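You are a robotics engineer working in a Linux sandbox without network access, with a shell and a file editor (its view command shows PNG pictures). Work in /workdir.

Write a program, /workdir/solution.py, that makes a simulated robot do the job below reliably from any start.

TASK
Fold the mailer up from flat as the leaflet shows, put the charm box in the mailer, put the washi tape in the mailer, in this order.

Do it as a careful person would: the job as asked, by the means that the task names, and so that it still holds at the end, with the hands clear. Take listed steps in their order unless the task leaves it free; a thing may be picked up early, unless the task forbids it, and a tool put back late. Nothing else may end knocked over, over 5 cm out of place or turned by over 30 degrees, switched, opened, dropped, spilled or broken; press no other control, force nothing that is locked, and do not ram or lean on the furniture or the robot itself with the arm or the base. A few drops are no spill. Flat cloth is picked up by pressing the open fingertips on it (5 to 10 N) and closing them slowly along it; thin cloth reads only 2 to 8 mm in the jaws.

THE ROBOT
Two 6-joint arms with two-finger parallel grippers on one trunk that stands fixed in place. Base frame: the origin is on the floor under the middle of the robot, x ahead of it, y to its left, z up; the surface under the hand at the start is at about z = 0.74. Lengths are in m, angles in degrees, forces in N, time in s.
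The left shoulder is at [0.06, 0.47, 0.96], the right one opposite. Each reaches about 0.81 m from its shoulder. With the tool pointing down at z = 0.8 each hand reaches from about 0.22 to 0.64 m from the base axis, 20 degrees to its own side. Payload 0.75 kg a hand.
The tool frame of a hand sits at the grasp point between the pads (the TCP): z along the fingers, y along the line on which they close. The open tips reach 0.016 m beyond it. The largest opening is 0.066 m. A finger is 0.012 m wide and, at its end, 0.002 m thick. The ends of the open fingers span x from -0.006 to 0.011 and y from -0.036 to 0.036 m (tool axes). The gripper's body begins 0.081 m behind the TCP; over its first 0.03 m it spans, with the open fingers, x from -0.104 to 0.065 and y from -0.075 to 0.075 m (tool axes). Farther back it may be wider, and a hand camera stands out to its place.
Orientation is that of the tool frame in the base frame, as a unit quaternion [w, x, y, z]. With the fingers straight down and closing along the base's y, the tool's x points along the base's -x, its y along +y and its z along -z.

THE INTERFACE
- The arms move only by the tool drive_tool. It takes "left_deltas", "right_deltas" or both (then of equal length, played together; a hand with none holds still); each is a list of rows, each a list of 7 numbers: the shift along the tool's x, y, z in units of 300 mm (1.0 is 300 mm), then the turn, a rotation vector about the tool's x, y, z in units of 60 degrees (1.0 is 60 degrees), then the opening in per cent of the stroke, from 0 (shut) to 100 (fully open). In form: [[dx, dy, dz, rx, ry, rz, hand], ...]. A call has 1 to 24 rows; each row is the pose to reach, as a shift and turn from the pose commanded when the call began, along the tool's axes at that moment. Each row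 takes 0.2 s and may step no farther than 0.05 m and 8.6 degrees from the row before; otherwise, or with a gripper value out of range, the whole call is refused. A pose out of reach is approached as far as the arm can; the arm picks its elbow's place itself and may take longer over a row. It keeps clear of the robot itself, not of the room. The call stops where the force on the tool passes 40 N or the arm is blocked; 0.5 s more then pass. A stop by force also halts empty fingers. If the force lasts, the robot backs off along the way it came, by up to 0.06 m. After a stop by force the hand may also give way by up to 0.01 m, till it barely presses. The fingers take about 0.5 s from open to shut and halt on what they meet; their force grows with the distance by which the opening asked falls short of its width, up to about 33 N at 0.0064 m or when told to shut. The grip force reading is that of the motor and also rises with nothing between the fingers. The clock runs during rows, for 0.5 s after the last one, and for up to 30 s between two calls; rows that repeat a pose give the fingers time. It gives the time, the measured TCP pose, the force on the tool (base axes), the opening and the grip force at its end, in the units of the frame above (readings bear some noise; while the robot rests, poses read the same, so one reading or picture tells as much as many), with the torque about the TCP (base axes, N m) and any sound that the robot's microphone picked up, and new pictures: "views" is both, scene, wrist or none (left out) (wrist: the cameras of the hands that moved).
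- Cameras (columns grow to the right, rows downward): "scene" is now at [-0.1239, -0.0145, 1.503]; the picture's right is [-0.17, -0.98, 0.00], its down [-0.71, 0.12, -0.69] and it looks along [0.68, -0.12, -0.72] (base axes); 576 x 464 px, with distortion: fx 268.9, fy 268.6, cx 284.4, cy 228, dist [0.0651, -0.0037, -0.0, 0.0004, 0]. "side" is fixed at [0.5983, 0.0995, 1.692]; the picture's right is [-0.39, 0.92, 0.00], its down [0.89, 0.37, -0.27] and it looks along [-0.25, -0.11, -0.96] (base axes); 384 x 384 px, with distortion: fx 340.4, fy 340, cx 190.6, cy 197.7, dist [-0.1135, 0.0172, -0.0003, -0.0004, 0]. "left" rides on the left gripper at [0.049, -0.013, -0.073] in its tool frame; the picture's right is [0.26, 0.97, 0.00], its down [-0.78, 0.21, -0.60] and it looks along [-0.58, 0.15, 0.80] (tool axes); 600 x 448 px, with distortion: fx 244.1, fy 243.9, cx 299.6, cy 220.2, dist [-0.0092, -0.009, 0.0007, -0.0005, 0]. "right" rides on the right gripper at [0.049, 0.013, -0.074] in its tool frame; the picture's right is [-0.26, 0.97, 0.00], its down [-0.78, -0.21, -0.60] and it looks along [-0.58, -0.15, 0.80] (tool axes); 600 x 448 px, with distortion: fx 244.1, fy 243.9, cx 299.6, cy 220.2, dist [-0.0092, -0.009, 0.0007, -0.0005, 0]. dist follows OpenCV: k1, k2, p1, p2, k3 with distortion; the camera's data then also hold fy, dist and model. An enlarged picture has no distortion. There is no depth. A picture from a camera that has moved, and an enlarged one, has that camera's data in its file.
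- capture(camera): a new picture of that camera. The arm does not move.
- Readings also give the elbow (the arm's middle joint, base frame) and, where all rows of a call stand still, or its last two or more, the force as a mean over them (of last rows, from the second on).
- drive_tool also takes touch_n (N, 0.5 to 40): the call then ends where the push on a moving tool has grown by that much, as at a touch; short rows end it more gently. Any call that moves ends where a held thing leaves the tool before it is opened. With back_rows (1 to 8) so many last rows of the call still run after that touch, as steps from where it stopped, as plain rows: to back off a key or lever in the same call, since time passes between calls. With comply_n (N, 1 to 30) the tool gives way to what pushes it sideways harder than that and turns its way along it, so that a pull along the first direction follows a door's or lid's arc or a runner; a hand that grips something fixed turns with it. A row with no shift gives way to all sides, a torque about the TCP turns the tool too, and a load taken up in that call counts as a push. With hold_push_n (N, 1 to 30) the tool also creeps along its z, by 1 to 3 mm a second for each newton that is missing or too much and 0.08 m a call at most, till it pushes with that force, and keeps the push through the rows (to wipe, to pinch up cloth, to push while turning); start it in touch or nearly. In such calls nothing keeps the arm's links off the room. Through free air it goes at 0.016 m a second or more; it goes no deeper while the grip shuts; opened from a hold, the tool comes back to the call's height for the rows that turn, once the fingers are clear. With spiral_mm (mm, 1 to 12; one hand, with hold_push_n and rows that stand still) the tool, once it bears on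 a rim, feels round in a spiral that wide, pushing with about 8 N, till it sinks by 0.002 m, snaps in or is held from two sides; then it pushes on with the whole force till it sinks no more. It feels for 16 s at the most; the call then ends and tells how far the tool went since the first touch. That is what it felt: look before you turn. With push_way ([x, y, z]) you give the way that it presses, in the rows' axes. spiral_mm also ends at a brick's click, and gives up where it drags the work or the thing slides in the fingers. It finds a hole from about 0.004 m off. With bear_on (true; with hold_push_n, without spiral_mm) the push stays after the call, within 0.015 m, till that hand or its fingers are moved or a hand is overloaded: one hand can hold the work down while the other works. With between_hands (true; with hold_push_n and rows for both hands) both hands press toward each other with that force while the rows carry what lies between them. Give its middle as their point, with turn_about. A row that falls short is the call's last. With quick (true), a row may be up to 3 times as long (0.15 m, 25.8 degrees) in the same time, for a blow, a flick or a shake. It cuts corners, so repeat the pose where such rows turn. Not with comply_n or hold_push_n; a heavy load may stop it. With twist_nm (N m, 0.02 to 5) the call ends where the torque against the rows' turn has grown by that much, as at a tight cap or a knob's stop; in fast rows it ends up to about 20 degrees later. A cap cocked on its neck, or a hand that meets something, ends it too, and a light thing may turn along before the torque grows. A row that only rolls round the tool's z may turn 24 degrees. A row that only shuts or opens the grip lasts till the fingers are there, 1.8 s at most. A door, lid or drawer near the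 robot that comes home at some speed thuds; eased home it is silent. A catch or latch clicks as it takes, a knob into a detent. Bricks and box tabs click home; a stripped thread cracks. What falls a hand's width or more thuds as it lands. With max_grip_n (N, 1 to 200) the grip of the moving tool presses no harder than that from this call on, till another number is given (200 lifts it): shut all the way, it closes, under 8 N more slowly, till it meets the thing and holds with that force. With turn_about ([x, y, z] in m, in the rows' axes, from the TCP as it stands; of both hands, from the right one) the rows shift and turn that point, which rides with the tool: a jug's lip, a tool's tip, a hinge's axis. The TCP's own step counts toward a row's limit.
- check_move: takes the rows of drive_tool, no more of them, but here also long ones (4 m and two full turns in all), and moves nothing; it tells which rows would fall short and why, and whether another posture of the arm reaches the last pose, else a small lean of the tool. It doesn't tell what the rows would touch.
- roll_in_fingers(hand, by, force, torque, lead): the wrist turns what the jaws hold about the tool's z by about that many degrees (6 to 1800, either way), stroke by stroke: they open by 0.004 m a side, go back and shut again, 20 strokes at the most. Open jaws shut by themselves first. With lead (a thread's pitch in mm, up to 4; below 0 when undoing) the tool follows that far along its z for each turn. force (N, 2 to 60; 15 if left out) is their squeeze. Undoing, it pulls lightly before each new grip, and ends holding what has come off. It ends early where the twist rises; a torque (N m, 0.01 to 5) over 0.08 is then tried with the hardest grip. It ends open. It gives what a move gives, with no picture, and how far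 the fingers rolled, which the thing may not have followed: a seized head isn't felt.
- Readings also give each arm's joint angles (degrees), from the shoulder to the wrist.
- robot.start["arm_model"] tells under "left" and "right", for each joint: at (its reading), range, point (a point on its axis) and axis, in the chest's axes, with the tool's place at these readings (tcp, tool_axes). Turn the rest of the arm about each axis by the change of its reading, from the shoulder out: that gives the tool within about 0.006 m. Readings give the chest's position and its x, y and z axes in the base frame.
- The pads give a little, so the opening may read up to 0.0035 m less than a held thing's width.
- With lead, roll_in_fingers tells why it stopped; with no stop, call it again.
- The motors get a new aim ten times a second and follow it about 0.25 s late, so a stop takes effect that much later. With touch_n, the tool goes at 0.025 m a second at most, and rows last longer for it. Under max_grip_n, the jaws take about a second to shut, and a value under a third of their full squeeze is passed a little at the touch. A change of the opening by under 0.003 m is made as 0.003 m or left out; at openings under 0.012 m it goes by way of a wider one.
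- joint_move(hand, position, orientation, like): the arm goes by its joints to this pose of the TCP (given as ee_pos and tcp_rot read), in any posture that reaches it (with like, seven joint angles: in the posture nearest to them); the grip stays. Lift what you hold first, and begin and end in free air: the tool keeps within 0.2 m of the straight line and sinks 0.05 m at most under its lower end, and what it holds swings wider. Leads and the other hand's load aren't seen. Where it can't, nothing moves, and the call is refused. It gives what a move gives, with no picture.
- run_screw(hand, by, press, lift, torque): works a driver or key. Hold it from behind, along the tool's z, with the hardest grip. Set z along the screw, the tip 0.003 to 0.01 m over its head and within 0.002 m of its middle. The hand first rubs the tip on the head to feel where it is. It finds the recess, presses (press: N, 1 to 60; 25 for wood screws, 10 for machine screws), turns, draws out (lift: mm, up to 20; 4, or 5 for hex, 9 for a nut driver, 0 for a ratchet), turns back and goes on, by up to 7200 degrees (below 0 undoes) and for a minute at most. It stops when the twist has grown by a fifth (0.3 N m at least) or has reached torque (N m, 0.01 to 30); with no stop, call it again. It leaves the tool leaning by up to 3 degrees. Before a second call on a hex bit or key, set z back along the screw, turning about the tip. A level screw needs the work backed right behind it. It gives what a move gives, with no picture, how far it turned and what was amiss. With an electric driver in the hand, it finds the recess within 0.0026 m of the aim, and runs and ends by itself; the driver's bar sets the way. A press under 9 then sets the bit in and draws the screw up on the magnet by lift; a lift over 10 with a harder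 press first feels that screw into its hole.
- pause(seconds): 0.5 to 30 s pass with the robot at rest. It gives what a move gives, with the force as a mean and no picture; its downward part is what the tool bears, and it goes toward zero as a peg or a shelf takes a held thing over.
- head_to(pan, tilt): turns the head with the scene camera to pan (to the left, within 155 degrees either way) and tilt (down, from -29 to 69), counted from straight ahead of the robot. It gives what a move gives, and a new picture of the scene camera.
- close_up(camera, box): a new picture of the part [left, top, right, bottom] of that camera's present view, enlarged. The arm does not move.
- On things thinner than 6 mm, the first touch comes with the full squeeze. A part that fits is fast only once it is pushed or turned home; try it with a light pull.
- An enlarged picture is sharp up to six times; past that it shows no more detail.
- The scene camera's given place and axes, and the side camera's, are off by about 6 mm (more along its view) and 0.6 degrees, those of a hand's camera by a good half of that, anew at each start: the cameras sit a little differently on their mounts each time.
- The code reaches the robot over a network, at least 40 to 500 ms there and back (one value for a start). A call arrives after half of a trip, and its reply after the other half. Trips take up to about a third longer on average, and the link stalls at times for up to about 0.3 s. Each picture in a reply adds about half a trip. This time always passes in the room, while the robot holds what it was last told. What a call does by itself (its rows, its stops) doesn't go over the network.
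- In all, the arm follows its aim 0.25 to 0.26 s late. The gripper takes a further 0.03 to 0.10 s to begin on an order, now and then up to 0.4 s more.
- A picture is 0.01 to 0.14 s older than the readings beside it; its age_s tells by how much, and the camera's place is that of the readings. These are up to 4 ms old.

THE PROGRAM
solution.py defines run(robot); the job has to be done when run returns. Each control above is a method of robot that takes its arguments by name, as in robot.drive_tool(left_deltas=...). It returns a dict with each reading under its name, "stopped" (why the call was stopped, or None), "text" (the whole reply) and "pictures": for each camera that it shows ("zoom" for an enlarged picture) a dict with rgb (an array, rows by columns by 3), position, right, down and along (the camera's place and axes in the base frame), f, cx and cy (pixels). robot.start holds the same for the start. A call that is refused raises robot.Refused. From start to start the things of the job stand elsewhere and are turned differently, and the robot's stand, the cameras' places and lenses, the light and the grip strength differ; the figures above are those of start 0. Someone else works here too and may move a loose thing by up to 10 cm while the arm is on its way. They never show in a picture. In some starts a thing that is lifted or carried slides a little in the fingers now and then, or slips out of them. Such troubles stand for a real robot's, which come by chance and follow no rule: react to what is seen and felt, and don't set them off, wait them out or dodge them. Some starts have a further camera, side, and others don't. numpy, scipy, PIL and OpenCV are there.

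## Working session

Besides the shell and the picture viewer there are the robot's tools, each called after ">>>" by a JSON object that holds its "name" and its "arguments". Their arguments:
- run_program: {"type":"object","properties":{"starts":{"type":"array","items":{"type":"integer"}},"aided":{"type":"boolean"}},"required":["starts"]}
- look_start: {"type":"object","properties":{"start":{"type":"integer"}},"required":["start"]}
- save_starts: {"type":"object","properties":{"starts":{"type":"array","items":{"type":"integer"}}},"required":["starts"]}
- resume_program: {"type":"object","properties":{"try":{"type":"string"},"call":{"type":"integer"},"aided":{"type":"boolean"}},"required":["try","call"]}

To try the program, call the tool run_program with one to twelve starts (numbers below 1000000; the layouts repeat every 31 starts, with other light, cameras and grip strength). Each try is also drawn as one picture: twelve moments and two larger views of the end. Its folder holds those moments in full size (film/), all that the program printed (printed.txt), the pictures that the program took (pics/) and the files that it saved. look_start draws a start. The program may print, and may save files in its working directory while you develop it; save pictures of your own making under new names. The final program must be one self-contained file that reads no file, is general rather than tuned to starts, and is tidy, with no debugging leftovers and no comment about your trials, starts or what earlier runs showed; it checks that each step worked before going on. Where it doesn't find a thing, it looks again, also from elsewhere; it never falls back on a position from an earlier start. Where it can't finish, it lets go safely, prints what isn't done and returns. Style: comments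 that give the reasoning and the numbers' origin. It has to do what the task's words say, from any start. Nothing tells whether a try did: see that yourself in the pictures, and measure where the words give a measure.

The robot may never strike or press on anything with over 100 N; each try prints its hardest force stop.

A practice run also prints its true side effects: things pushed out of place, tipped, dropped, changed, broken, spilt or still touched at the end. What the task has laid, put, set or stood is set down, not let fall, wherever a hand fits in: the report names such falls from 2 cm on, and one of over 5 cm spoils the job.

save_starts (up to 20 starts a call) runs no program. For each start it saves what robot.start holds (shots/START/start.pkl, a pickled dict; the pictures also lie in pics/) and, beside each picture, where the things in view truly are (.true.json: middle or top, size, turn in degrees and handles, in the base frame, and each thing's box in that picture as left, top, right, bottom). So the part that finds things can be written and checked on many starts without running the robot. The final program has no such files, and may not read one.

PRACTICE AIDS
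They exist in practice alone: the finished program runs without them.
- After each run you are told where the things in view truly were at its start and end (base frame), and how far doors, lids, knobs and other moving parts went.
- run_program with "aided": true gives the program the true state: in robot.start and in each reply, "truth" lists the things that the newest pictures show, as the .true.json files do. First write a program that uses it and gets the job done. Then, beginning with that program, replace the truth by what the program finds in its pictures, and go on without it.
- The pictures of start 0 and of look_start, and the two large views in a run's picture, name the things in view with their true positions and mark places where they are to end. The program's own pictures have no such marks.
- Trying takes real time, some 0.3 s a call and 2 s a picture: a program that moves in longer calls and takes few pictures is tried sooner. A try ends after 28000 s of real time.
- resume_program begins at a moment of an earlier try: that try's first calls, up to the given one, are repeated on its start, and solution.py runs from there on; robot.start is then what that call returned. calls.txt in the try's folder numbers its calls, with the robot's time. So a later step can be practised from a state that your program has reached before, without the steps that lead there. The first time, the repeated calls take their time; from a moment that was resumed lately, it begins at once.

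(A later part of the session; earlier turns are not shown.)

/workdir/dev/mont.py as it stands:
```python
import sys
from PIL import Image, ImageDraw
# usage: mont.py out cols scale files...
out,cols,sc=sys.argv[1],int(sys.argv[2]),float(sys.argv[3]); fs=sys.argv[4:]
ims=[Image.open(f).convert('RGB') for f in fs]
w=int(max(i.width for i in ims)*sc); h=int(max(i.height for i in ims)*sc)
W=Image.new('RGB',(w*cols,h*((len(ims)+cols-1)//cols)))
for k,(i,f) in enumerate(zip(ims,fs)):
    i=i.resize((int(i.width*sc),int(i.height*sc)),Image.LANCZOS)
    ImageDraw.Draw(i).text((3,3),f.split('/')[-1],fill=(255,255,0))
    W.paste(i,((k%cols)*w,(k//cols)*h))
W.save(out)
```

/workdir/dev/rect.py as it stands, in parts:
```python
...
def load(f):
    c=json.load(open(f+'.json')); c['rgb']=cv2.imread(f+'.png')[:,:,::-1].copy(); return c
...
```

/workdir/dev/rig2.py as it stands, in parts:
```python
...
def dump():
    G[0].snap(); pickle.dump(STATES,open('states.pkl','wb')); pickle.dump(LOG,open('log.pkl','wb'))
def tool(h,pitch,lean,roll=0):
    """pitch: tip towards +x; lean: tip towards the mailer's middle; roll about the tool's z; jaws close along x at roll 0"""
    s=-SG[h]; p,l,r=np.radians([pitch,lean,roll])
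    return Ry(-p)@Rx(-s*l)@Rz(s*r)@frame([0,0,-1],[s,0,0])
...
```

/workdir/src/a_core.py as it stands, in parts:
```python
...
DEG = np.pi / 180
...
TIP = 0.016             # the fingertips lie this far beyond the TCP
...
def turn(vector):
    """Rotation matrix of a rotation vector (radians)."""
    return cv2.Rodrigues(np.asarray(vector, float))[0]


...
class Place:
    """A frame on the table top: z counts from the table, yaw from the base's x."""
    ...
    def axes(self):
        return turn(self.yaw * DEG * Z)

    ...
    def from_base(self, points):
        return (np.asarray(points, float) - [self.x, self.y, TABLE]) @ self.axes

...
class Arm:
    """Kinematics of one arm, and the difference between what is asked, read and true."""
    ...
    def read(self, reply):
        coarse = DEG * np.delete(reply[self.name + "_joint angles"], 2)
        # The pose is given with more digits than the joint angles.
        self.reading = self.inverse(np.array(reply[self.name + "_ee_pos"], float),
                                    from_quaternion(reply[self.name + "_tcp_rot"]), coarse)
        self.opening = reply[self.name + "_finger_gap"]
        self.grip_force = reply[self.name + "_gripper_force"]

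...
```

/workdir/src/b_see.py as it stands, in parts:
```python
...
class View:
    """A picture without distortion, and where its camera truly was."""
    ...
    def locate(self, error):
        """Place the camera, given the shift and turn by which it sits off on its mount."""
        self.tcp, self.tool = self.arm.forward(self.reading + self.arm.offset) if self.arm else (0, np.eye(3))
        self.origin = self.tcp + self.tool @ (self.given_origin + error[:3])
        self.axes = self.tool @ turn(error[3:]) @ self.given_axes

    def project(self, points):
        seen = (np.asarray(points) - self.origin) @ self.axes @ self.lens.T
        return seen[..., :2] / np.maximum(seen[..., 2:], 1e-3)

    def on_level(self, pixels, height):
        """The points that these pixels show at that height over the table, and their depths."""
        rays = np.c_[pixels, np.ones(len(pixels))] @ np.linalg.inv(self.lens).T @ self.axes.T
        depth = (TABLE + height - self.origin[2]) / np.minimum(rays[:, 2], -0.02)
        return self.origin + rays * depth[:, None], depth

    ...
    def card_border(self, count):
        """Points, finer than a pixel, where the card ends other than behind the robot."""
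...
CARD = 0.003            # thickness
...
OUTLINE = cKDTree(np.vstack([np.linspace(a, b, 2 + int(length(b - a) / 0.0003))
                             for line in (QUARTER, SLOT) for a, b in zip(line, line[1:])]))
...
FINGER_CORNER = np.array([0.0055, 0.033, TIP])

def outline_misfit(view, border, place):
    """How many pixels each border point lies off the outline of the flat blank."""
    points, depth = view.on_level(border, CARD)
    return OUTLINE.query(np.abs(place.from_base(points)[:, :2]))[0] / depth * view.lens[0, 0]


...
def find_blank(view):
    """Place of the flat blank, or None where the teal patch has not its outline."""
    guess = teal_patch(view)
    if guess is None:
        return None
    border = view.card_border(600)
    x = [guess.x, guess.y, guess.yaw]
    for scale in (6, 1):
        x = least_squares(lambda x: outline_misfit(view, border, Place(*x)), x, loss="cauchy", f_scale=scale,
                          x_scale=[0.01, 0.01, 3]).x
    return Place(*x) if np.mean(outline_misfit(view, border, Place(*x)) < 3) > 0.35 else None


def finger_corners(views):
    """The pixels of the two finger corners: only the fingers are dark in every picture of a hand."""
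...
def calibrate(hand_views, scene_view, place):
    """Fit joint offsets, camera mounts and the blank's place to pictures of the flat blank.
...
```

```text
truly, parts that move: mailer left front ear turns from 90 (shut) to 0 (open) degrees: 0 at the start, 0 to 0 on the way, 0 at the end; mailer left wall top turns from 90 (shut) to 0 (open) degrees: 0 at the start, 0 to 0 on the way, 0 at the end; mailer left outer wall turns from 90 (shut) to 0 (open) degrees: 0 at the start, 0 to 0 on the way, 0 at the end; mailer left inner wall turns from 90 (shut) to 0 (open) degrees: 0 at the start, 0 to 0 on the way, 0 at the end; mailer front wall turns from 90 (shut) to 0 (open) degrees: 0 at the start, 0 to 0 on the way, 0 at the end; mailer right inner wall turns from 90 (shut) to 0 (open) degrees: 0 at the start, 0 to 0 on the way, 0 at the end; mailer right wall top turns from 90 (shut) to 0 (open) degrees: 0 at the start, 0 to 0 on the way, 0 at the end; mailer right outer wall turns from 90 (shut) to 0 (open) degrees: 0 at the start, 0 to 0 on the way, 0 at the end
Place(x=np.float64(0.41895815194251734), y=np.float64(0.029343565946631577), yaw=np.float64(-23.17550297780654))
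Place(x=np.float64(0.41899137623044563), y=np.float64(0.029405565287290908), yaw=np.float64(-23.183018757298566))

start 6: the program ran to its end; ended at 70 s after 29 calls; force stops 0; side effects: none; picture: runs/049_start6/film.png
truly, at the start (base frame, m): mailer middle [0.413, 0.034, 0.741], turned -118.0 degrees; charm box middle [0.317, 0.338, 0.753], turned 29.0 degrees; mailer inside top [0.416, 0.032, 0.743], turned -118.0 degrees; washi tape middle [0.318, -0.324, 0.75], turned 140.0 degrees; mailer left front ear middle [0.391, 0.199, 0.741], turned to 0.0 degrees (shut 90.0, open 0.0); mailer left outer wall middle [0.479, 0.157, 0.741], turned to 0.0 degrees (shut 90.0, open 0.0); mailer front wall middle [0.326, 0.08, 0.741], turned to 0.0 degrees (shut 90.0, open 0.0); mailer left wall top middle [0.495, 0.188, 0.741], turned to 0.0 degrees (shut 90.0, open 0.0); mailer left inner wall middle [0.512, 0.218, 0.741], turned to 0.0 degrees (shut 90.0, open 0.0); mailer left back ear middle [0.562, 0.107, 0.741], turned to 0.0 degrees (shut 90.0, open 0.0); mailer back wall middle [0.499, -0.012, 0.741], turned to 0.0 degrees (shut 90.0, open 0.0); mailer right inner wall middle [0.314, -0.15, 0.741], turned to 0.0 degrees (shut 90.0, open 0.0); mailer right wall top middle [0.33, -0.12, 0.741], turned to 0.0 degrees (shut 90.0, open 0.0); mailer right outer wall middle [0.346, -0.089, 0.741], turned to 0.0 degrees (shut 90.0, open 0.0); mailer right front ear middle [0.264, -0.039, 0.741], turned to 0.0 degrees (shut 90.0, open 0.0); mailer right back ear middle [0.434, -0.131, 0.741], turned to 0.0 degrees (shut 90.0, open 0.0)
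truly, at the end (base frame, m): mailer middle [0.413, 0.034, 0.741], turned -118.0 degrees; charm box middle [0.317, 0.338, 0.753], turned 29.0 degrees; mailer inside top [0.416, 0.032, 0.743], turned -118.0 degrees; washi tape middle [0.318, -0.324, 0.75], turned 140.0 degrees; mailer left front ear middle [0.391, 0.199, 0.741], turned to 0.0 degrees (shut 90.0, open 0.0); sequin pot middle [0.53, -0.28, 0.759], turned -90.0 degrees; mailer left wall top middle [0.495, 0.188, 0.741], turned to 0.0 degrees (shut 90.0, open 0.0); mailer left inner wall middle [0.512, 0.218, 0.741], turned to 0.0 degrees (shut 90.0, open 0.0); mailer left outer wall middle [0.479, 0.157, 0.741], turned to 0.0 degrees (shut 90.0, open 0.0); mailer right back ear middle [0.434, -0.131, 0.741], turned to 0.0 degrees (shut 90.0, open 0.0); mailer right inner wall middle [0.314, -0.15, 0.741], turned to 0.0 degrees (shut 90.0, open 0.0); mailer right wall top middle [0.33, -0.12, 0.741], turned to 0.0 degrees (shut 90.0, open 0.0); mailer right outer wall middle [0.346, -0.089, 0.741], turned to 0.0 degrees (shut 90.0, open 0.0); mailer front wall middle [0.326, 0.08, 0.741], turned to 0.0 degrees (shut 90.0, open 0.0); mailer left back ear middle [0.562, 0.107, 0.741], turned to 0.0 degrees (shut 90.0, open 0.0); mailer right front ear middle [0.264, -0.039, 0.741], turned to 0.0 degrees (shut 90.0, open 0.0)
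truly, parts that move: mailer left front ear turns from 90 (shut) to 0 (open) degrees: 0 at the start, 0 to 0 on the way, 0 at the end; mailer left outer wall turns from 90 (shut) to 0 (open) degrees: 0 at the start, 0 to 0 on the way, 0 at the end; mailer front wall turns from 90 (shut) to 0 (open) degrees: 0 at the start, 0 to 0 on the way, 0 at the end; mailer left wall top turns from 90 (shut) to 0 (open) degrees: 0 at the start, 0 to 0 on the way, 0 at the end; mailer left inner wall turns from 90 (shut) to 0 (open) degrees: 0 at the start, 0 to 0 on the way, 0 at the end; mailer left back ear turns from 90 (shut) to 0 (open) degrees: 0 at the start, 0 to 0 on the way, 0 at the end; mailer back wall turns from 90 (shut) to 0 (open) degrees: 0 at the start, 0 to 0 on the way, 0 at the end; mailer right inner wall turns from 90 (shut) to 0 (open) degrees: 0 at the start, 0 to 0 on the way, 0 at the end
Place(x=np.float64(0.4133760686819395), y=np.float64(0.0415574522207817), yaw=np.float64(-28.250535826402228))
Place(x=np.float64(0.4134375645542643), y=np.float64(0.04136290599071261), yaw=np.float64(-28.283381516937308))

start 7: the program ran to its end; ended at 68 s after 29 calls; force stops 0; side effects: none; picture: runs/049_start7/film.png
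truly, at the start (base frame, m): mailer middle [0.391, 0.027, 0.741], turned -96.0 degrees; charm box middle [0.479, 0.331, 0.753], turned -153.0 degrees; mailer inside top [0.394, 0.026, 0.743], turned -96.0 degrees; washi tape middle [0.432, -0.339, 0.75], turned -108.0 degrees; mailer left outer wall middle [0.405, 0.166, 0.741], turned to 0.0 degrees (shut 90.0, open 0.0); mailer left wall top middle [0.409, 0.2, 0.741], turned to 0.0 degrees (shut 90.0, open 0.0); mailer left inner wall middle [0.413, 0.235, 0.741], turned to 0.0 degrees (shut 90.0, open 0.0); mailer left front ear middle [0.309, 0.171, 0.741], turned to 0.0 degrees (shut 90.0, open 0.0); mailer left back ear middle [0.501, 0.15, 0.741], turned to 0.0 degrees (shut 90.0, open 0.0); mailer right wall top middle [0.372, -0.147, 0.741], turned to 0.0 degrees (shut 90.0, open 0.0); mailer right outer wall middle [0.376, -0.113, 0.741], turned to 0.0 degrees (shut 90.0, open 0.0); mailer front wall middle [0.293, 0.037, 0.741], turned to 0.0 degrees (shut 90.0, open 0.0); mailer right inner wall middle [0.368, -0.181, 0.741], turned to 0.0 degrees (shut 90.0, open 0.0); mailer right front ear middle [0.28, -0.097, 0.741], turned to 0.0 degrees (shut 90.0, open 0.0); mailer back wall middle [0.488, 0.016, 0.741], turned to 0.0 degrees (shut 90.0, open 0.0); mailer right back ear middle [0.472, -0.118, 0.741], turned to 0.0 degrees (shut 90.0, open 0.0)
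truly, at the end (base frame, m): mailer middle [0.391, 0.027, 0.741], turned -96.0 degrees; charm box middle [0.479, 0.331, 0.753], turned -153.0 degrees; mailer inside top [0.394, 0.026, 0.743], turned -96.0 degrees; washi tape middle [0.432, -0.339, 0.75], turned -108.0 degrees; mailer left inner wall middle [0.413, 0.235, 0.741], turned to 0.0 degrees (shut 90.0, open 0.0); mailer left wall top middle [0.409, 0.2, 0.741], turned to 0.0 degrees (shut 90.0, open 0.0); mailer right inner wall middle [0.368, -0.181, 0.741], turned to 0.0 degrees (shut 90.0, open 0.0); sequin pot middle [0.53, -0.28, 0.759], turned -90.0 degrees; mailer left outer wall middle [0.405, 0.166, 0.741], turned to 0.0 degrees (shut 90.0, open 0.0); mailer right wall top middle [0.372, -0.147, 0.741], turned to 0.0 degrees (shut 90.0, open 0.0); mailer left front ear middle [0.309, 0.171, 0.741], turned to 0.0 degrees (shut 90.0, open 0.0); mailer right outer wall middle [0.376, -0.113, 0.741], turned to 0.0 degrees (shut 90.0, open 0.0); mailer right back ear middle [0.472, -0.118, 0.741], turned to 0.0 degrees (shut 90.0, open 0.0); mailer left back ear middle [0.501, 0.15, 0.741], turned to 0.0 degrees (shut 90.0, open 0.0); mailer right front ear middle [0.28, -0.097, 0.741], turned to 0.0 degrees (shut 90.0, open 0.0); mailer front wall middle [0.293, 0.037, 0.741], turned to 0.0 degrees (shut 90.0, open 0.0)
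truly, parts that move: mailer left outer wall turns from 90 (shut) to 0 (open) degrees: 0 at the start, 0 to 0 on the way, 0 at the end; mailer left wall top turns from 90 (shut) to 0 (open) degrees: 0 at the start, 0 to 0 on the way, 0 at the end; mailer left inner wall turns from 90 (shut) to 0 (open) degrees: 0 at the start, 0 to 0 on the way, 0 at the end; mailer left front ear turns from 90 (shut) to 0 (open) degrees: 0 at the start, 0 to 0 on the way, 0 at the end; mailer left back ear turns from 90 (shut) to 0 (open) degrees: 0 at the start, 0 to 0 on the way, 0 at the end; mailer right wall top turns from 90 (shut) to 0 (open) degrees: 0 at the start, 0 to 0 on the way, 0 at the end; mailer right outer wall turns from 90 (shut) to 0 (open) degrees: 0 at the start, 0 to 0 on the way, 0 at the end; mailer front wall turns from 90 (shut) to 0 (open) degrees: 0 at the start, 0 to 0 on the way, 0 at the end
Place(x=np.float64(0.405571693657647), y=np.float64(0.03415669777842878), yaw=np.float64(-6.704561582653266))
Place(x=np.float64(0.40470177391166273), y=np.float64(0.027854911689048245), yaw=np.float64(-6.210622996259022))

start 8: the program ran to its end; ended at 75 s after 29 calls; force stops 0; side effects: none; picture: runs/049_start8/film.png
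truly, at the start (base frame, m): mailer middle [0.42, 0.023, 0.741], turned -121.0 degrees; charm box middle [0.496, 0.397, 0.753], turned 73.0 degrees; mailer inside top [0.424, 0.021, 0.743], turned -121.0 degrees; washi tape middle [0.586, -0.406, 0.75], turned -17.0 degrees; mailer right wall top middle [0.331, -0.127, 0.741], turned to 0.0 degrees (shut 90.0, open 0.0); mailer right inner wall middle [0.314, -0.157, 0.741], turned to 0.0 degrees (shut 90.0, open 0.0); mailer right outer wall middle [0.349, -0.098, 0.741], turned to 0.0 degrees (shut 90.0, open 0.0); mailer right front ear middle [0.268, -0.044, 0.741], turned to 0.0 degrees (shut 90.0, open 0.0); mailer right back ear middle [0.435, -0.142, 0.741], turned to 0.0 degrees (shut 90.0, open 0.0); mailer left front ear middle [0.406, 0.188, 0.741], turned to 0.0 degrees (shut 90.0, open 0.0); mailer front wall middle [0.336, 0.073, 0.741], turned to 0.0 degrees (shut 90.0, open 0.0); mailer back wall middle [0.505, -0.027, 0.741], turned to 0.0 degrees (shut 90.0, open 0.0); mailer left outer wall middle [0.492, 0.143, 0.741], turned to 0.0 degrees (shut 90.0, open 0.0); mailer left wall top middle [0.51, 0.173, 0.741], turned to 0.0 degrees (shut 90.0, open 0.0); mailer left inner wall middle [0.527, 0.203, 0.741], turned to 0.0 degrees (shut 90.0, open 0.0); sequin pot middle [0.53, -0.33, 0.759], turned -90.0 degrees
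truly, at the end (base frame, m): mailer middle [0.42, 0.023, 0.741], turned -121.0 degrees; charm box middle [0.496, 0.397, 0.753], turned 73.0 degrees; mailer inside top [0.424, 0.021, 0.743], turned -121.0 degrees; washi tape middle [0.586, -0.406, 0.75], turned -17.0 degrees; mailer left front ear middle [0.406, 0.188, 0.741], turned to 0.0 degrees (shut 90.0, open 0.0); mailer right back ear middle [0.435, -0.142, 0.741], turned to 0.0 degrees (shut 90.0, open 0.0); sequin pot middle [0.53, -0.33, 0.759], turned -90.0 degrees; mailer right inner wall middle [0.314, -0.157, 0.741], turned to 0.0 degrees (shut 90.0, open 0.0); mailer left wall top middle [0.51, 0.173, 0.741], turned to 0.0 degrees (shut 90.0, open 0.0); mailer left inner wall middle [0.527, 0.203, 0.741], turned to 0.0 degrees (shut 90.0, open 0.0); mailer right wall top middle [0.331, -0.127, 0.741], turned to 0.0 degrees (shut 90.0, open 0.0); mailer left outer wall middle [0.492, 0.143, 0.741], turned to 0.0 degrees (shut 90.0, open 0.0); mailer right outer wall middle [0.349, -0.098, 0.741], turned to 0.0 degrees (shut 90.0, open 0.0); mailer front wall middle [0.336, 0.073, 0.741], turned to 0.0 degrees (shut 90.0, open 0.0); mailer left back ear middle [0.572, 0.089, 0.741], turned to 0.0 degrees (shut 90.0, open 0.0); mailer right front ear middle [0.268, -0.044, 0.741], turned to 0.0 degrees (shut 90.0, open 0.0)
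truly, parts that move: mailer right wall top turns from 90 (shut) to 0 (open) degrees: 0 at the start, 0 to 0 on the way, 0 at the end; mailer right inner wall turns from 90 (shut) to 0 (open) degrees: 0 at the start, 0 to 0 on the way, 0 at the end; mailer right outer wall turns from 90 (shut) to 0 (open) degrees: 0 at the start, 0 to 0 on the way, 0 at the end; mailer right front ear turns from 90 (shut) to 0 (open) degrees: 0 at the start, 0 to 0 on the way, 0 at the end; mailer right back ear turns from 90 (shut) to 0 (open) degrees: 0 at the start, 0 to 0 on the way, 0 at the end; mailer left front ear turns from 90 (shut) to 0 (open) degrees: 0 at the start, 0 to 0 on the way, 0 at the end; mailer front wall turns from 90 (shut) to 0 (open) degrees: 0 at the start, 0 to 0 on the way, 0 at the end; mailer back wall turns from 90 (shut) to 0 (open) degrees: 0 at the start, 0 to 0 on the way, 0 at the end
Place(x=np.float64(0.409569986374858), y=np.float64(0.010512841640083865), yaw=np.float64(-30.689405150451776))
Place(x=np.float64(0.40971180698625953), y=np.float64(0.010490655999033975), yaw=np.float64(-30.706245529071534))

start 9: the program ran to its end; ended at 71 s after 29 calls; force stops 0; side effects: none; picture: runs/049_start9/film.png
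truly, at the start (base frame, m): mailer middle [0.437, 0.065, 0.741], turned 100.0 degrees; charm box middle [0.306, 0.335, 0.753], turned -137.0 degrees; mailer inside top [0.433, 0.064, 0.743], turned 100.0 degrees; washi tape middle [0.309, -0.369, 0.75], turned 48.0 degrees; mailer left back ear middle [0.365, -0.085, 0.741], turned to 0.0 degrees (shut 90.0, open 0.0); mailer left inner wall middle [0.474, -0.141, 0.741], turned to 0.0 degrees (shut 90.0, open 0.0); mailer left wall top middle [0.467, -0.107, 0.741], turned to 0.0 degrees (shut 90.0, open 0.0); mailer left outer wall middle [0.461, -0.073, 0.741], turned to 0.0 degrees (shut 90.0, open 0.0); mailer right back ear middle [0.318, 0.18, 0.741], turned to 0.0 degrees (shut 90.0, open 0.0); mailer right outer wall middle [0.412, 0.203, 0.741], turned to 0.0 degrees (shut 90.0, open 0.0); mailer right wall top middle [0.406, 0.237, 0.741], turned to 0.0 degrees (shut 90.0, open 0.0); mailer right inner wall middle [0.4, 0.271, 0.741], turned to 0.0 degrees (shut 90.0, open 0.0); sequin pot middle [0.53, -0.28, 0.759], turned -90.0 degrees; mailer left front ear middle [0.556, -0.051, 0.741], turned to 0.0 degrees (shut 90.0, open 0.0); mailer back wall middle [0.34, 0.047, 0.741], turned to 0.0 degrees (shut 90.0, open 0.0); mailer right front ear middle [0.508, 0.214, 0.741], turned to 0.0 degrees (shut 90.0, open 0.0)
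truly, at the end (base frame, m): mailer middle [0.437, 0.065, 0.741], turned 100.0 degrees; charm box middle [0.306, 0.335, 0.753], turned -137.0 degrees; mailer inside top [0.433, 0.064, 0.743], turned 100.0 degrees; washi tape middle [0.309, -0.369, 0.75], turned 48.0 degrees; mailer right wall top middle [0.406, 0.237, 0.741], turned to 0.0 degrees (shut 90.0, open 0.0); mailer right inner wall middle [0.4, 0.271, 0.741], turned to 0.0 degrees (shut 90.0, open 0.0); mailer right outer wall middle [0.412, 0.203, 0.741], turned to 0.0 degrees (shut 90.0, open 0.0); sequin pot middle [0.53, -0.28, 0.759], turned -90.0 degrees; mailer right back ear middle [0.318, 0.18, 0.741], turned to 0.0 degrees (shut 90.0, open 0.0); mailer right front ear middle [0.508, 0.214, 0.741], turned to 0.0 degrees (shut 90.0, open 0.0); mailer left inner wall middle [0.474, -0.141, 0.741], turned to 0.0 degrees (shut 90.0, open 0.0); mailer left wall top middle [0.467, -0.107, 0.741], turned to 0.0 degrees (shut 90.0, open 0.0); mailer left back ear middle [0.365, -0.085, 0.741], turned to 0.0 degrees (shut 90.0, open 0.0); mailer left outer wall middle [0.461, -0.073, 0.741], turned to 0.0 degrees (shut 90.0, open 0.0); mailer back wall middle [0.34, 0.047, 0.741], turned to 0.0 degrees (shut 90.0, open 0.0); mailer front wall middle [0.533, 0.082, 0.741], turned to 0.0 degrees (shut 90.0, open 0.0)
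truly, parts that move: mailer left back ear turns from 90 (shut) to 0 (open) degrees: 0 at the start, 0 to 0 on the way, 0 at the end; mailer left inner wall turns from 90 (shut) to 0 (open) degrees: 0 at the start, 0 to 0 on the way, 0 at the end; mailer left wall top turns from 90 (shut) to 0 (open) degrees: 0 at the start, 0 to 0 on the way, 0 at the end; mailer left outer wall turns from 90 (shut) to 0 (open) degrees: 0 at the start, 0 to 0 on the way, 0 at the end; mailer right back ear turns from 90 (shut) to 0 (open) degrees: 0 at the start, 0 to 0 on the way, 0 at the end; mailer right outer wall turns from 90 (shut) to 0 (open) degrees: 0 at the start, 0 to 0 on the way, 0 at the end; mailer right wall top turns from 90 (shut) to 0 (open) degrees: 0 at the start, 0 to 0 on the way, 0 at the end; mailer right inner wall turns from 90 (shut) to 0 (open) degrees: 0 at the start, 0 to 0 on the way, 0 at the end
Place(x=np.float64(0.4419176113814183), y=np.float64(0.06778451939003036), yaw=np.float64(10.145908319734472))
Place(x=np.float64(0.4411504831961401), y=np.float64(0.07213388416926536), yaw=np.float64(9.900899986139896))

start 14: the program ran to its end; ended at 72 s after 29 calls; force stops 0; side effects: none; picture: runs/049_start14/film.png
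truly, at the start (base frame, m): mailer middle [0.472, -0.123, 0.741], turned -85.0 degrees; charm box middle [0.513, 0.286, 0.753], turned 176.0 degrees; mailer inside top [0.476, -0.122, 0.743], turned -85.0 degrees; washi tape middle [0.453, -0.456, 0.75], turned -133.0 degrees; mailer left front ear middle [0.365, 0.004, 0.741], turned to 0.0 degrees (shut 90.0, open 0.0); mailer left wall top middle [0.458, 0.052, 0.741], turned to 0.0 degrees (shut 90.0, open 0.0); mailer left outer wall middle [0.461, 0.017, 0.741], turned to 0.0 degrees (shut 90.0, open 0.0); mailer left inner wall middle [0.455, 0.086, 0.741], turned to 0.0 degrees (shut 90.0, open 0.0); mailer right wall top middle [0.486, -0.297, 0.741], turned to 0.0 degrees (shut 90.0, open 0.0); mailer right inner wall middle [0.488, -0.331, 0.741], turned to 0.0 degrees (shut 90.0, open 0.0); mailer right outer wall middle [0.483, -0.262, 0.741], turned to 0.0 degrees (shut 90.0, open 0.0); mailer right front ear middle [0.386, -0.265, 0.741], turned to 0.0 degrees (shut 90.0, open 0.0); mailer front wall middle [0.374, -0.131, 0.741], turned to 0.0 degrees (shut 90.0, open 0.0); mailer right back ear middle [0.579, -0.249, 0.741], turned to 0.0 degrees (shut 90.0, open 0.0); mailer left back ear middle [0.557, 0.019, 0.741], turned to 0.0 degrees (shut 90.0, open 0.0); sequin pot middle [0.58, -0.48, 0.759], turned -90.0 degrees
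truly, at the end (base frame, m): mailer middle [0.472, -0.123, 0.741], turned -85.0 degrees; charm box middle [0.513, 0.286, 0.753], turned 176.0 degrees; mailer inside top [0.476, -0.122, 0.743], turned -85.0 degrees; washi tape middle [0.453, -0.456, 0.75], turned -133.0 degrees; mailer right front ear middle [0.386, -0.265, 0.741], turned to 0.0 degrees (shut 90.0, open 0.0); mailer right outer wall middle [0.483, -0.262, 0.741], turned to 0.0 degrees (shut 90.0, open 0.0); mailer right wall top middle [0.486, -0.297, 0.741], turned to 0.0 degrees (shut 90.0, open 0.0); mailer right inner wall middle [0.488, -0.331, 0.741], turned to 0.0 degrees (shut 90.0, open 0.0); mailer front wall middle [0.374, -0.131, 0.741], turned to 0.0 degrees (shut 90.0, open 0.0); mailer left inner wall middle [0.455, 0.086, 0.741], turned to 0.0 degrees (shut 90.0, open 0.0); mailer right back ear middle [0.579, -0.249, 0.741], turned to 0.0 degrees (shut 90.0, open 0.0); mailer left wall top middle [0.458, 0.052, 0.741], turned to 0.0 degrees (shut 90.0, open 0.0); mailer back wall middle [0.57, -0.115, 0.741], turned to 0.0 degrees (shut 90.0, open 0.0); mailer left outer wall middle [0.461, 0.017, 0.741], turned to 0.0 degrees (shut 90.0, open 0.0); mailer left front ear middle [0.365, 0.004, 0.741], turned to 0.0 degrees (shut 90.0, open 0.0); sequin pot middle [0.58, -0.48, 0.759], turned -90.0 degrees
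truly, parts that move: mailer left front ear turns from 90 (shut) to 0 (open) degrees: 0 at the start, 0 to 0 on the way, 0 at the end; mailer left wall top turns from 90 (shut) to 0 (open) degrees: 0 at the start, 0 to 0 on the way, 0 at the end; mailer left outer wall turns from 90 (shut) to 0 (open) degrees: 0 at the start, 0 to 0 on the way, 0 at the end; mailer left inner wall turns from 90 (shut) to 0 (open) degrees: 0 at the start, 0 to 0 on the way, 0 at the end; mailer right wall top turns from 90 (shut) to 0 (open) degrees: 0 at the start, 0 to 0 on the way, 0 at the end; mailer right inner wall turns from 90 (shut) to 0 (open) degrees: 0 at the start, 0 to 0 on the way, 0 at the end; mailer right outer wall turns from 90 (shut) to 0 (open) degrees: 0 at the start, 0 to 0 on the way, 0 at the end; mailer right front ear turns from 90 (shut) to 0 (open) degrees: 0 at the start, 0 to 0 on the way, 0 at the end
Place(x=np.float64(0.4621149990659317), y=np.float64(-0.12027066043889546), yaw=np.float64(5.280830292410903))
Place(x=np.float64(0.46211646093618547), y=np.float64(-0.12025247931176393), yaw=np.float64(5.2735671039740035))

start 18: the program ran to its end; ended at 80 s after 29 calls; force stops 0; side effects: none; picture: runs/049_start18/film.png
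truly, at the start (base frame, m): mailer middle [0.438, -0.069, 0.741], turned -99.0 degrees; charm box middle [0.339, 0.344, 0.753], turned 156.0 degrees; mailer inside top [0.441, -0.069, 0.743], turned -99.0 degrees; washi tape middle [0.288, -0.312, 0.75], turned -137.0 degrees; mailer right wall top middle [0.41, -0.242, 0.741], turned to 0.0 degrees (shut 90.0, open 0.0); mailer right inner wall middle [0.405, -0.275, 0.741], turned to 0.0 degrees (shut 90.0, open 0.0); mailer right outer wall middle [0.416, -0.207, 0.741], turned to 0.0 degrees (shut 90.0, open 0.0); mailer right back ear middle [0.512, -0.217, 0.741], turned to 0.0 degrees (shut 90.0, open 0.0); mailer right front ear middle [0.321, -0.187, 0.741], turned to 0.0 degrees (shut 90.0, open 0.0); sequin pot middle [0.53, -0.38, 0.759], turned -90.0 degrees; mailer back wall middle [0.534, -0.084, 0.741], turned to 0.0 degrees (shut 90.0, open 0.0); mailer left front ear middle [0.363, 0.079, 0.741], turned to 0.0 degrees (shut 90.0, open 0.0); mailer front wall middle [0.341, -0.053, 0.741], turned to 0.0 degrees (shut 90.0, open 0.0); mailer left outer wall middle [0.459, 0.069, 0.741], turned to 0.0 degrees (shut 90.0, open 0.0); mailer left wall top middle [0.465, 0.104, 0.741], turned to 0.0 degrees (shut 90.0, open 0.0); mailer left inner wall middle [0.47, 0.138, 0.741], turned to 0.0 degrees (shut 90.0, open 0.0)
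truly, at the end (base frame, m): mailer middle [0.438, -0.069, 0.741], turned -99.0 degrees; charm box middle [0.339, 0.344, 0.753], turned 156.0 degrees; mailer inside top [0.441, -0.069, 0.743], turned -99.0 degrees; washi tape middle [0.288, -0.312, 0.75], turned -137.0 degrees; mailer right wall top middle [0.41, -0.242, 0.741], turned to 0.0 degrees (shut 90.0, open 0.0); mailer right inner wall middle [0.405, -0.275, 0.741], turned to 0.0 degrees (shut 90.0, open 0.0); mailer right outer wall middle [0.416, -0.207, 0.741], turned to 0.0 degrees (shut 90.0, open 0.0); mailer right front ear middle [0.321, -0.187, 0.741], turned to 0.0 degrees (shut 90.0, open 0.0); mailer right back ear middle [0.512, -0.217, 0.741], turned to 0.0 degrees (shut 90.0, open 0.0); mailer left inner wall middle [0.47, 0.138, 0.741], turned to 0.0 degrees (shut 90.0, open 0.0); sequin pot middle [0.53, -0.38, 0.759], turned -90.0 degrees; mailer left wall top middle [0.465, 0.104, 0.741], turned to 0.0 degrees (shut 90.0, open 0.0); mailer left front ear middle [0.363, 0.079, 0.741], turned to 0.0 degrees (shut 90.0, open 0.0); mailer left outer wall middle [0.459, 0.069, 0.741], turned to 0.0 degrees (shut 90.0, open 0.0); mailer front wall middle [0.341, -0.053, 0.741], turned to 0.0 degrees (shut 90.0, open 0.0); mailer back wall middle [0.534, -0.084, 0.741], turned to 0.0 degrees (shut 90.0, open 0.0)
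truly, parts that move: mailer right wall top turns from 90 (shut) to 0 (open) degrees: 0 at the start, 0 to 0 on the way, 0 at the end; mailer right inner wall turns from 90 (shut) to 0 (open) degrees: 0 at the start, 0 to 0 on the way, 0 at the end; mailer right outer wall turns from 90 (shut) to 0 (open) degrees: 0 at the start, 0 to 0 on the way, 0 at the end; mailer right back ear turns from 90 (shut) to 0 (open) degrees: 0 at the start, 0 to 0 on the way, 0 at the end; mailer right front ear turns from 90 (shut) to 0 (open) degrees: 0 at the start, 0 to 0 on the way, 0 at the end; mailer back wall turns from 90 (shut) to 0 (open) degrees: 0 at the start, 0 to 0 on the way, 0 at the end; mailer left front ear turns from 90 (shut) to 0 (open) degrees: 0 at the start, 0 to 0 on the way, 0 at the end; mailer front wall turns from 90 (shut) to 0 (open) degrees: 0 at the start, 0 to 0 on the way, 0 at the end
Place(x=np.float64(0.4353925891540159), y=np.float64(-0.06139111261889717), yaw=np.float64(-8.64047560962369))
Place(x=np.float64(0.4353876392830789), y=np.float64(-0.06137952946559424), yaw=np.float64(-8.640966903229966))
```

```bash
cd /workdir; cat > src/off.py <<'P'
import pickle,glob,sys,time
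exec(open('/workdir/src/a_core.py').read()+open('/workdir/src/b_see.py').read())
np.set_printoptions(precision=4,suppress=True,linewidth=200)
def true_place(truth):
    """mailer frame from the hinge pivots"""
    T={t['name']:t for t in truth}; A=[];B=[]
    for n,t in T.items():
        if 'pivot' in t and n.endswith(('outer wall','k wall','t wall')):
            A.append(complex(.0665*(('back' in n)-('front' in n)),.1083*(('left' in n)-('right' in n)))); B.append(complex(*t['pivot'][:2]))
    A.append(0);B.append(complex(*T['mailer']['centre'][:2]))
    A,B=np.array(A),np.array(B); w=np.sum((B-B.mean())*np.conj(A-A.mean())); w/=abs(w); c=B.mean()-w*A.mean()
    return Place(c.real,c.imag,(np.degrees(np.angle(w))+90)%180-90)
P
cat > /tmp/t3.py <<'P'
exec(open('/workdir/src/off.py').read())
for st in (7,9,1):
    L=pickle.load(open(f'/workdir/runs/049_start{st}/log.pkl','rb'))
    for name,k,r in L:
        for kk,p in r.get('pictures',{}).items():
            if kk in('scene','zoom'):
                pl=find_blank(View(p,np.zeros(6)))
                print(st,name,r['t'],r.get('head pan, tilt'),p['position'],p['along'],p['right'],p['f'],pl and np.round([pl.x,pl.y,pl.yaw],4))
P
python3 /tmp/t3.py
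```

```text
7 start 0.0 [6.3, 43.8] [-0.121   0.0095  1.5067] [ 0.7176  0.0786 -0.692 ] [ 0.1088 -0.9941  0.    ] 222.1 [ 0.4063  0.029  -6.288 ]
7 head_to 1.2 [-0.1, 54.9] [-0.1314 -0.      1.4909] [ 0.575  -0.0005 -0.8182] [-0.0009 -1.      0.    ] 222.1 [ 0.4102  0.0339 -6.2406]Traceback (most recent call last):
  File "/tmp/t3.py", line 8, in <module>
    print(st,name,r['t'],r.get('head pan, tilt'),p['position'],p['along'],p['right'],p['f'],pl and np.round([pl.x,pl.y,pl.yaw],4))
                  ~^^^^^
KeyError: 't'
```

```bash
cd /workdir; sed -i "s/r\['t'\]/r.get('t')/" /tmp/t3.py; python3 /tmp/t3.py | cut -c1-170; ls runs/049_start7/pics | grep zoom.png | tr '\n' ' '; python3 dev/mont.py /tmp/m.png 3 0.9 $(ls runs/049_start7/pics/*zoom.png)
```

```text
7 start 0.0 [6.3, 43.8] [-0.121   0.0095  1.5067] [ 0.7176  0.0786 -0.692 ] [ 0.1088 -0.9941  0.    ] 222.1 [ 0.4063  0.029  -6.288 ]
7 head_to 1.2 [-0.1, 54.9] [-0.1314 -0.      1.4909] [ 0.575  -0.0005 -0.8182] [-0.0009 -1.      0.    ] 222.1 [ 0.4102  0.0339 -6.2406]
7 close_up None None [-0.1314 -0.      1.4909] [ 0.5749 -0.0005 -0.8182] [-0.0009 -1.      0.    ] 458.6 None
7 close_up None None [-0.1314 -0.      1.4909] [ 0.5749 -0.0005 -0.8182] [-0.0009 -1.      0.    ] 764.2 [ 0.4056  0.0342 -6.7046]
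7 close_up None None [-0.1314 -0.      1.4909] [ 0.5749 -0.0005 -0.8182] [-0.0009 -1.      0.    ] 1081.5 None
7 close_up None None [-0.1314 -0.      1.4909] [ 0.5749 -0.0005 -0.8182] [-0.0009 -1.      0.    ] 1081.5 [ 0.4924 -0.0932 86.8484]
7 close_up None None [-0.1314 -0.      1.4909] [ 0.5749 -0.0005 -0.8182] [-0.0009 -1.      0.    ] 458.6 None
7 close_up None None [-0.1314 -0.      1.4909] [ 0.5749 -0.0005 -0.8182] [-0.0009 -1.      0.    ] 764.2 [ 0.4047  0.0279 -6.2106]
9 start 0.0 [-6.3, 46.3] [-0.1232 -0.0091  1.503 ] [ 0.6867 -0.0755 -0.723 ] [-0.1093 -0.994   0.    ] 277.2 [ 0.4443  0.0694 10.0692]
9 head_to 1.2 [0.0, 54.9] [-0.1314 -0.      1.491 ] [ 0.5753  0.0001 -0.8179] [ 0.0001 -1.      0.    ] 277.2 [ 0.4437  0.0733 10.0312]
9 close_up None None [-0.1314 -0.      1.491 ] [ 0.5753  0.0001 -0.818 ] [ 0.0001 -1.      0.    ] 458.5 [ 0.443   0.0681 10.1458]
9 close_up None None [-0.1314 -0.      1.491 ] [ 0.5753  0.0001 -0.818 ] [ 0.0001 -1.      0.    ] 782.9 [ 0.4419  0.0678 10.1459]
9 close_up None None [-0.1314 -0.      1.491 ] [ 0.5753  0.0001 -0.818 ] [ 0.0001 -1.      0.    ] 1086.6 None
9 close_up None None [-0.1314 -0.      1.491 ] [ 0.5753  0.0001 -0.818 ] [ 0.0001 -1.      0.    ] 1086.6 [   0.5445   -0.0583 -177.3616]
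9 close_up None None [-0.1314 -0.      1.491 ] [ 0.5753  0.0001 -0.818 ] [ 0.0001 -1.      0.    ] 458.5 [ 0.4431  0.0685 10.0421]
9 close_up None None [-0.1314 -0.      1.491 ] [ 0.5753  0.0001 -0.818 ] [ 0.0001 -1.      0.    ] 782.9 [0.4412 0.0721 9.9009]
1 start 0.0 [10.6, 68.3] [-0.1494  0.0108  1.4752] [ 0.3629  0.0678 -0.9294] [ 0.1837 -0.983   0.    ] 207.7 [  0.3635   0.083  -32.5249]
1 head_to 1.3 [0.0, 54.9] [-0.1315  0.      1.4909] [ 0.5746  0.     -0.8185] [-0.0001 -1.      0.    ] 207.7 [  0.365    0.0853 -32.6177]
1 close_up None None [-0.1315  0.      1.4909] [ 0.5746 -0.0001 -0.8184] [-0.0002 -1.      0.    ] 457.5 [  0.3652   0.0846 -32.5515]
1 close_up None None [-0.1315  0.      1.4909] [ 0.5746 -0.0001 -0.8184] [-0.0002 -1.      0.    ] 738.2 [  0.3654   0.0846 -32.3771]
1 close_up None None [-0.1315  0.      1.4909] [ 0.5746 -0.0001 -0.8184] [-0.0002 -1.      0.    ] 1079.0 None
1 close_up None None [-0.1315  0.      1.4909] [ 0.5746 -0.0001 -0.8184] [-0.0002 -1.      0.    ] 1079.0 [  0.5221  -0.3657 -12.7284]
1 close_up None None [-0.1315  0.      1.4909] [ 0.5746 -0.0001 -0.8184] [-0.0002 -1.      0.    ] 457.5 [  0.3652   0.0847 -32.5117]
1 close_up None None [-0.1315  0.      1.4909] [ 0.5746 -0.0001 -0.8184] [-0.0002 -1.      0.    ] 738.2 [  0.3653   0.0848 -32.3942]
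003_zoom.png 004_zoom.png 005_zoom.png 006_zoom.png 037_zoom.png 038_zoom.png 
```

View /tmp/m.png

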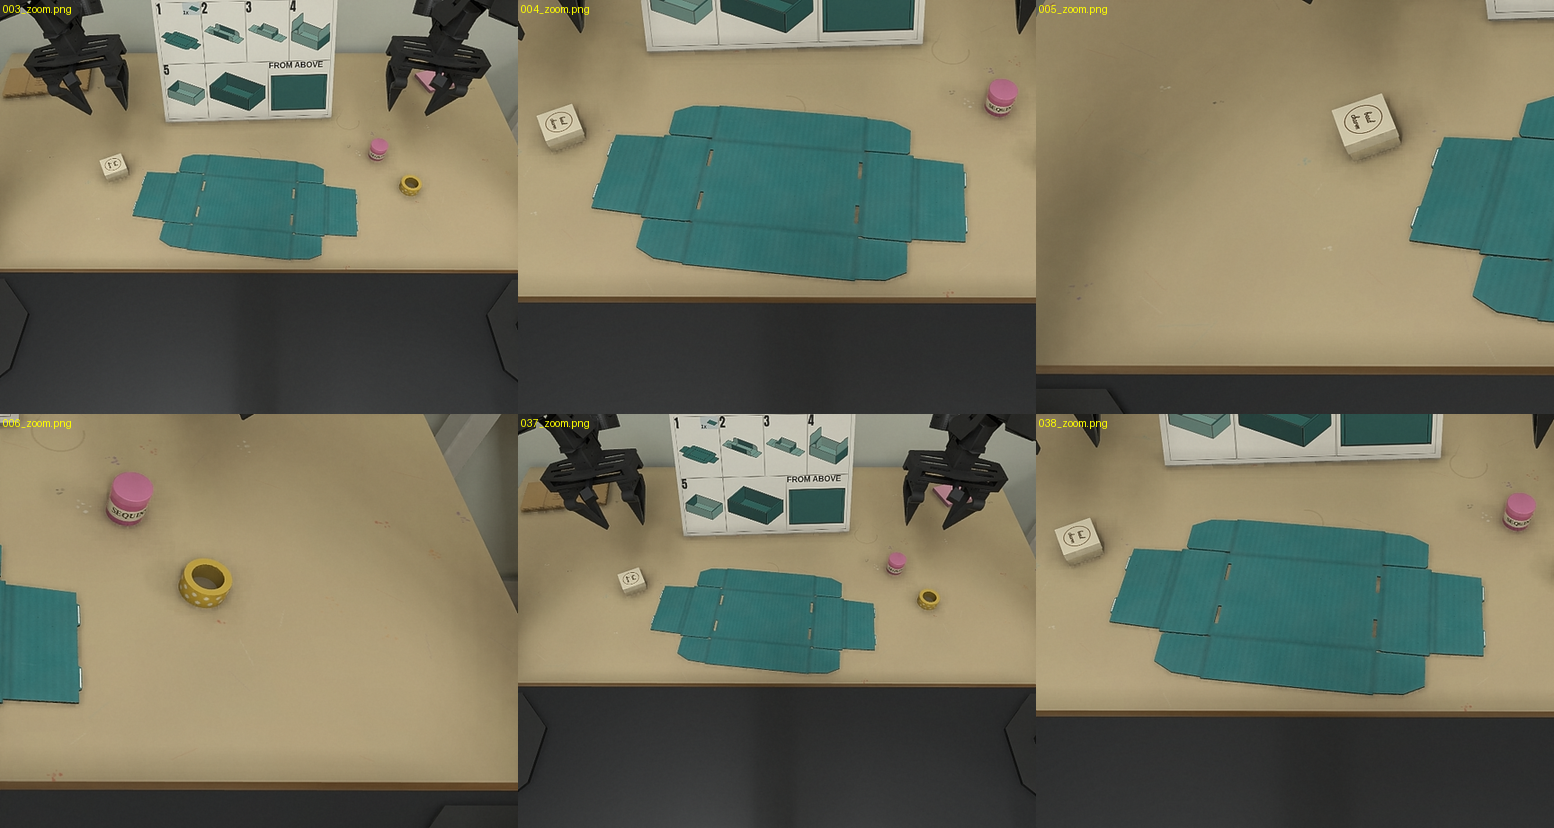

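```bash
cd /workdir/src; python3 - <<'P'
s=open('b_see.py').read()
s=s.replace('''def outline_misfit(view, border, place):
    """How many pixels each border point lies off the outline of the flat blank."""
    points, depth = view.on_level(border, CARD)
    return OUTLINE.query(np.abs(place.from_base(points)[:, :2]))[0] / depth * view.lens[0, 0]
''','''def outline_misfit(view, border, place, scale=1.0):
    """How many pixels each border point lies off the outline of the flat blank."""
    points, depth = view.on_level(border, CARD)
    return OUTLINE.query(scale * np.abs(place.from_base(points)[:, :2]))[0] / depth * view.lens[0, 0]
''')
s=s.replace('''    x = [guess.x, guess.y, guess.yaw]
    for scale in (6, 1):
        x = least_squares(lambda x: outline_misfit(view, border, Place(*x)), x, loss="cauchy", f_scale=scale,
                          x_scale=[0.01, 0.01, 3]).x
    return Place(*x) if np.mean(outline_misfit(view, border, Place(*x)) < 3) > 0.35 else None
''','''
    def misfit(x):      # the scale is free, as a camera not yet calibrated may be off along its view
        return outline_misfit(view, border, Place(*x[:3]), x[3])

    x = [guess.x, guess.y, guess.yaw, 1]
    for pixels in (6, 2):
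        x = least_squares(misfit, x, loss="cauchy", f_scale=pixels, x_scale=[0.01, 0.01, 3, 0.02]).x
    return Place(*x[:3]) if np.mean(misfit(x) < 3) > 0.35 and abs(x[3] - 1) < 0.08 else None
''')
open('b_see.py','w').write(s)
P
cat > /tmp/t4.py <<'P'
exec(open('/workdir/src/off.py').read())
def load(st):
    L=pickle.load(open(f'/workdir/runs/049_start{st}/log.pkl','rb'))
    arms={h:Arm(h,L[0][2]) for h in (1,-1)}; V={1:[],-1:[]}; Z=[]
    for name,k,r in L[1:]:
        P=r.get('pictures',{})
        if 'left' in P:
            for h,a in arms.items():
                a.read(r); v=View(P[a.name],a.mount,a); v.F=np.r_[r[a.name+'_force'],r[a.name+'_torque']]; V[h].append(v)
        if 'zoom' in P: Z.append(View(P['zoom'],np.zeros(6)))
    return arms,V,Z,true_place(L[0][2]['truth'])
def tiperr(v,place):
    b=v.card_border(300); v.locate(v.arm.mount); o,A=v.origin.copy(),v.axes.copy(); tip=v.tcp+v.tool[:,2]*TIP
    def f(x):
        R=turn(x[3:]); v.origin=tip+x[:3]+R@(o-tip); v.axes=R@A
        return np.r_[outline_misfit(v,b,place),x[:3]/.003,x[3:]/.01]
    x=np.zeros(6)
    for s in (4,1): x=least_squares(f,x,loss='cauchy',f_scale=s,x_scale=.003).x
    return x
if __name__=='__main__':
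  out={}
  for st in map(int,sys.argv[1:]):
    arms,V,Z,tp=load(st); p0=find_blank(Z[1]); t=time.time()
    err,place,share=calibrate([V[1][:12],V[-1][:12]],Z[1],p0); dt=time.time()-t
    Z[-1].locate(err); p2=find_blank(Z[-1])
    print(st,f'{dt:.0f}s place err',np.round([(place.x-tp.x)*1e3,(place.y-tp.y)*1e3,place.yaw-tp.yaw],1),'again',np.round([(p2.x-place.x)*1e3,(p2.y-place.y)*1e3,p2.yaw-place.yaw],1),'share',np.round(np.percentile(share,[0,50]),2))
    for h,a in arms.items():
        E=np.array([tiperr(v,place) for v in V[h]]); out[st,h]=(E,[v.reading for v in V[h]],[v.F for v in V[h]])
        c=finger_corners(V[h][:12]); v=V[h][0]; v.locate(a.mount); due=v.project(v.tcp+FINGER_CORNER*[[1,-1,1],[1,1,1]]@v.tool.T)
        print('   ',h,np.round(a.offset/DEG,1),np.round(a.mount[:3]*1e3,1),'fit sd',np.round(E[:12,:3].std(0)*1e3,1),'val mean',np.round(E[12:,:3].mean(0)*1e3,1),'sd',np.round(E[12:,:3].std(0)*1e3,1),'tips',np.round(due-c,1).ravel())
  pickle.dump(out,open(f'/tmp/cal{sys.argv[1]}.pkl','wb'))
P
export OMP_NUM_THREADS=1; (python3 /tmp/t4.py 0 1 2 3 4 5 > /tmp/o1 2>&1 &  python3 /tmp/t4.py 6 7 8 9 14 18 > /tmp/o2 2>&1; wait); cat /tmp/o1 /tmp/o2 | sed 's/  */ /g'
```

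```text
Traceback (most recent call last):
 File "/tmp/t4.py", line 23, in <module>
 arms,V,Z,tp=load(st); p0=find_blank(Z[1]); t=time.time()
 ~~~~~~~~~~^^^^^^
 File "<string>", line 437, in find_blank
 File "<string>", line 433, in misfit
 File "<string>", line 409, in outline_misfit
 File "<string>", line 78, in from_base
 File "<string>", line 72, in axes
TypeError: can't multiply sequence by non-int of type 'numpy.float64'
Traceback (most recent call last):
 File "/tmp/t4.py", line 23, in <module>
 arms,V,Z,tp=load(st); p0=find_blank(Z[1]); t=time.time()
 ~~~~~~~~~~^^^^^^
 File "<string>", line 437, in find_blank
 File "<string>", line 433, in misfit
 File "<string>", line 409, in outline_misfit
 File "<string>", line 78, in from_base
 File "<string>", line 72, in axes
TypeError: can't multiply sequence by non-int of type 'numpy.float64'
```

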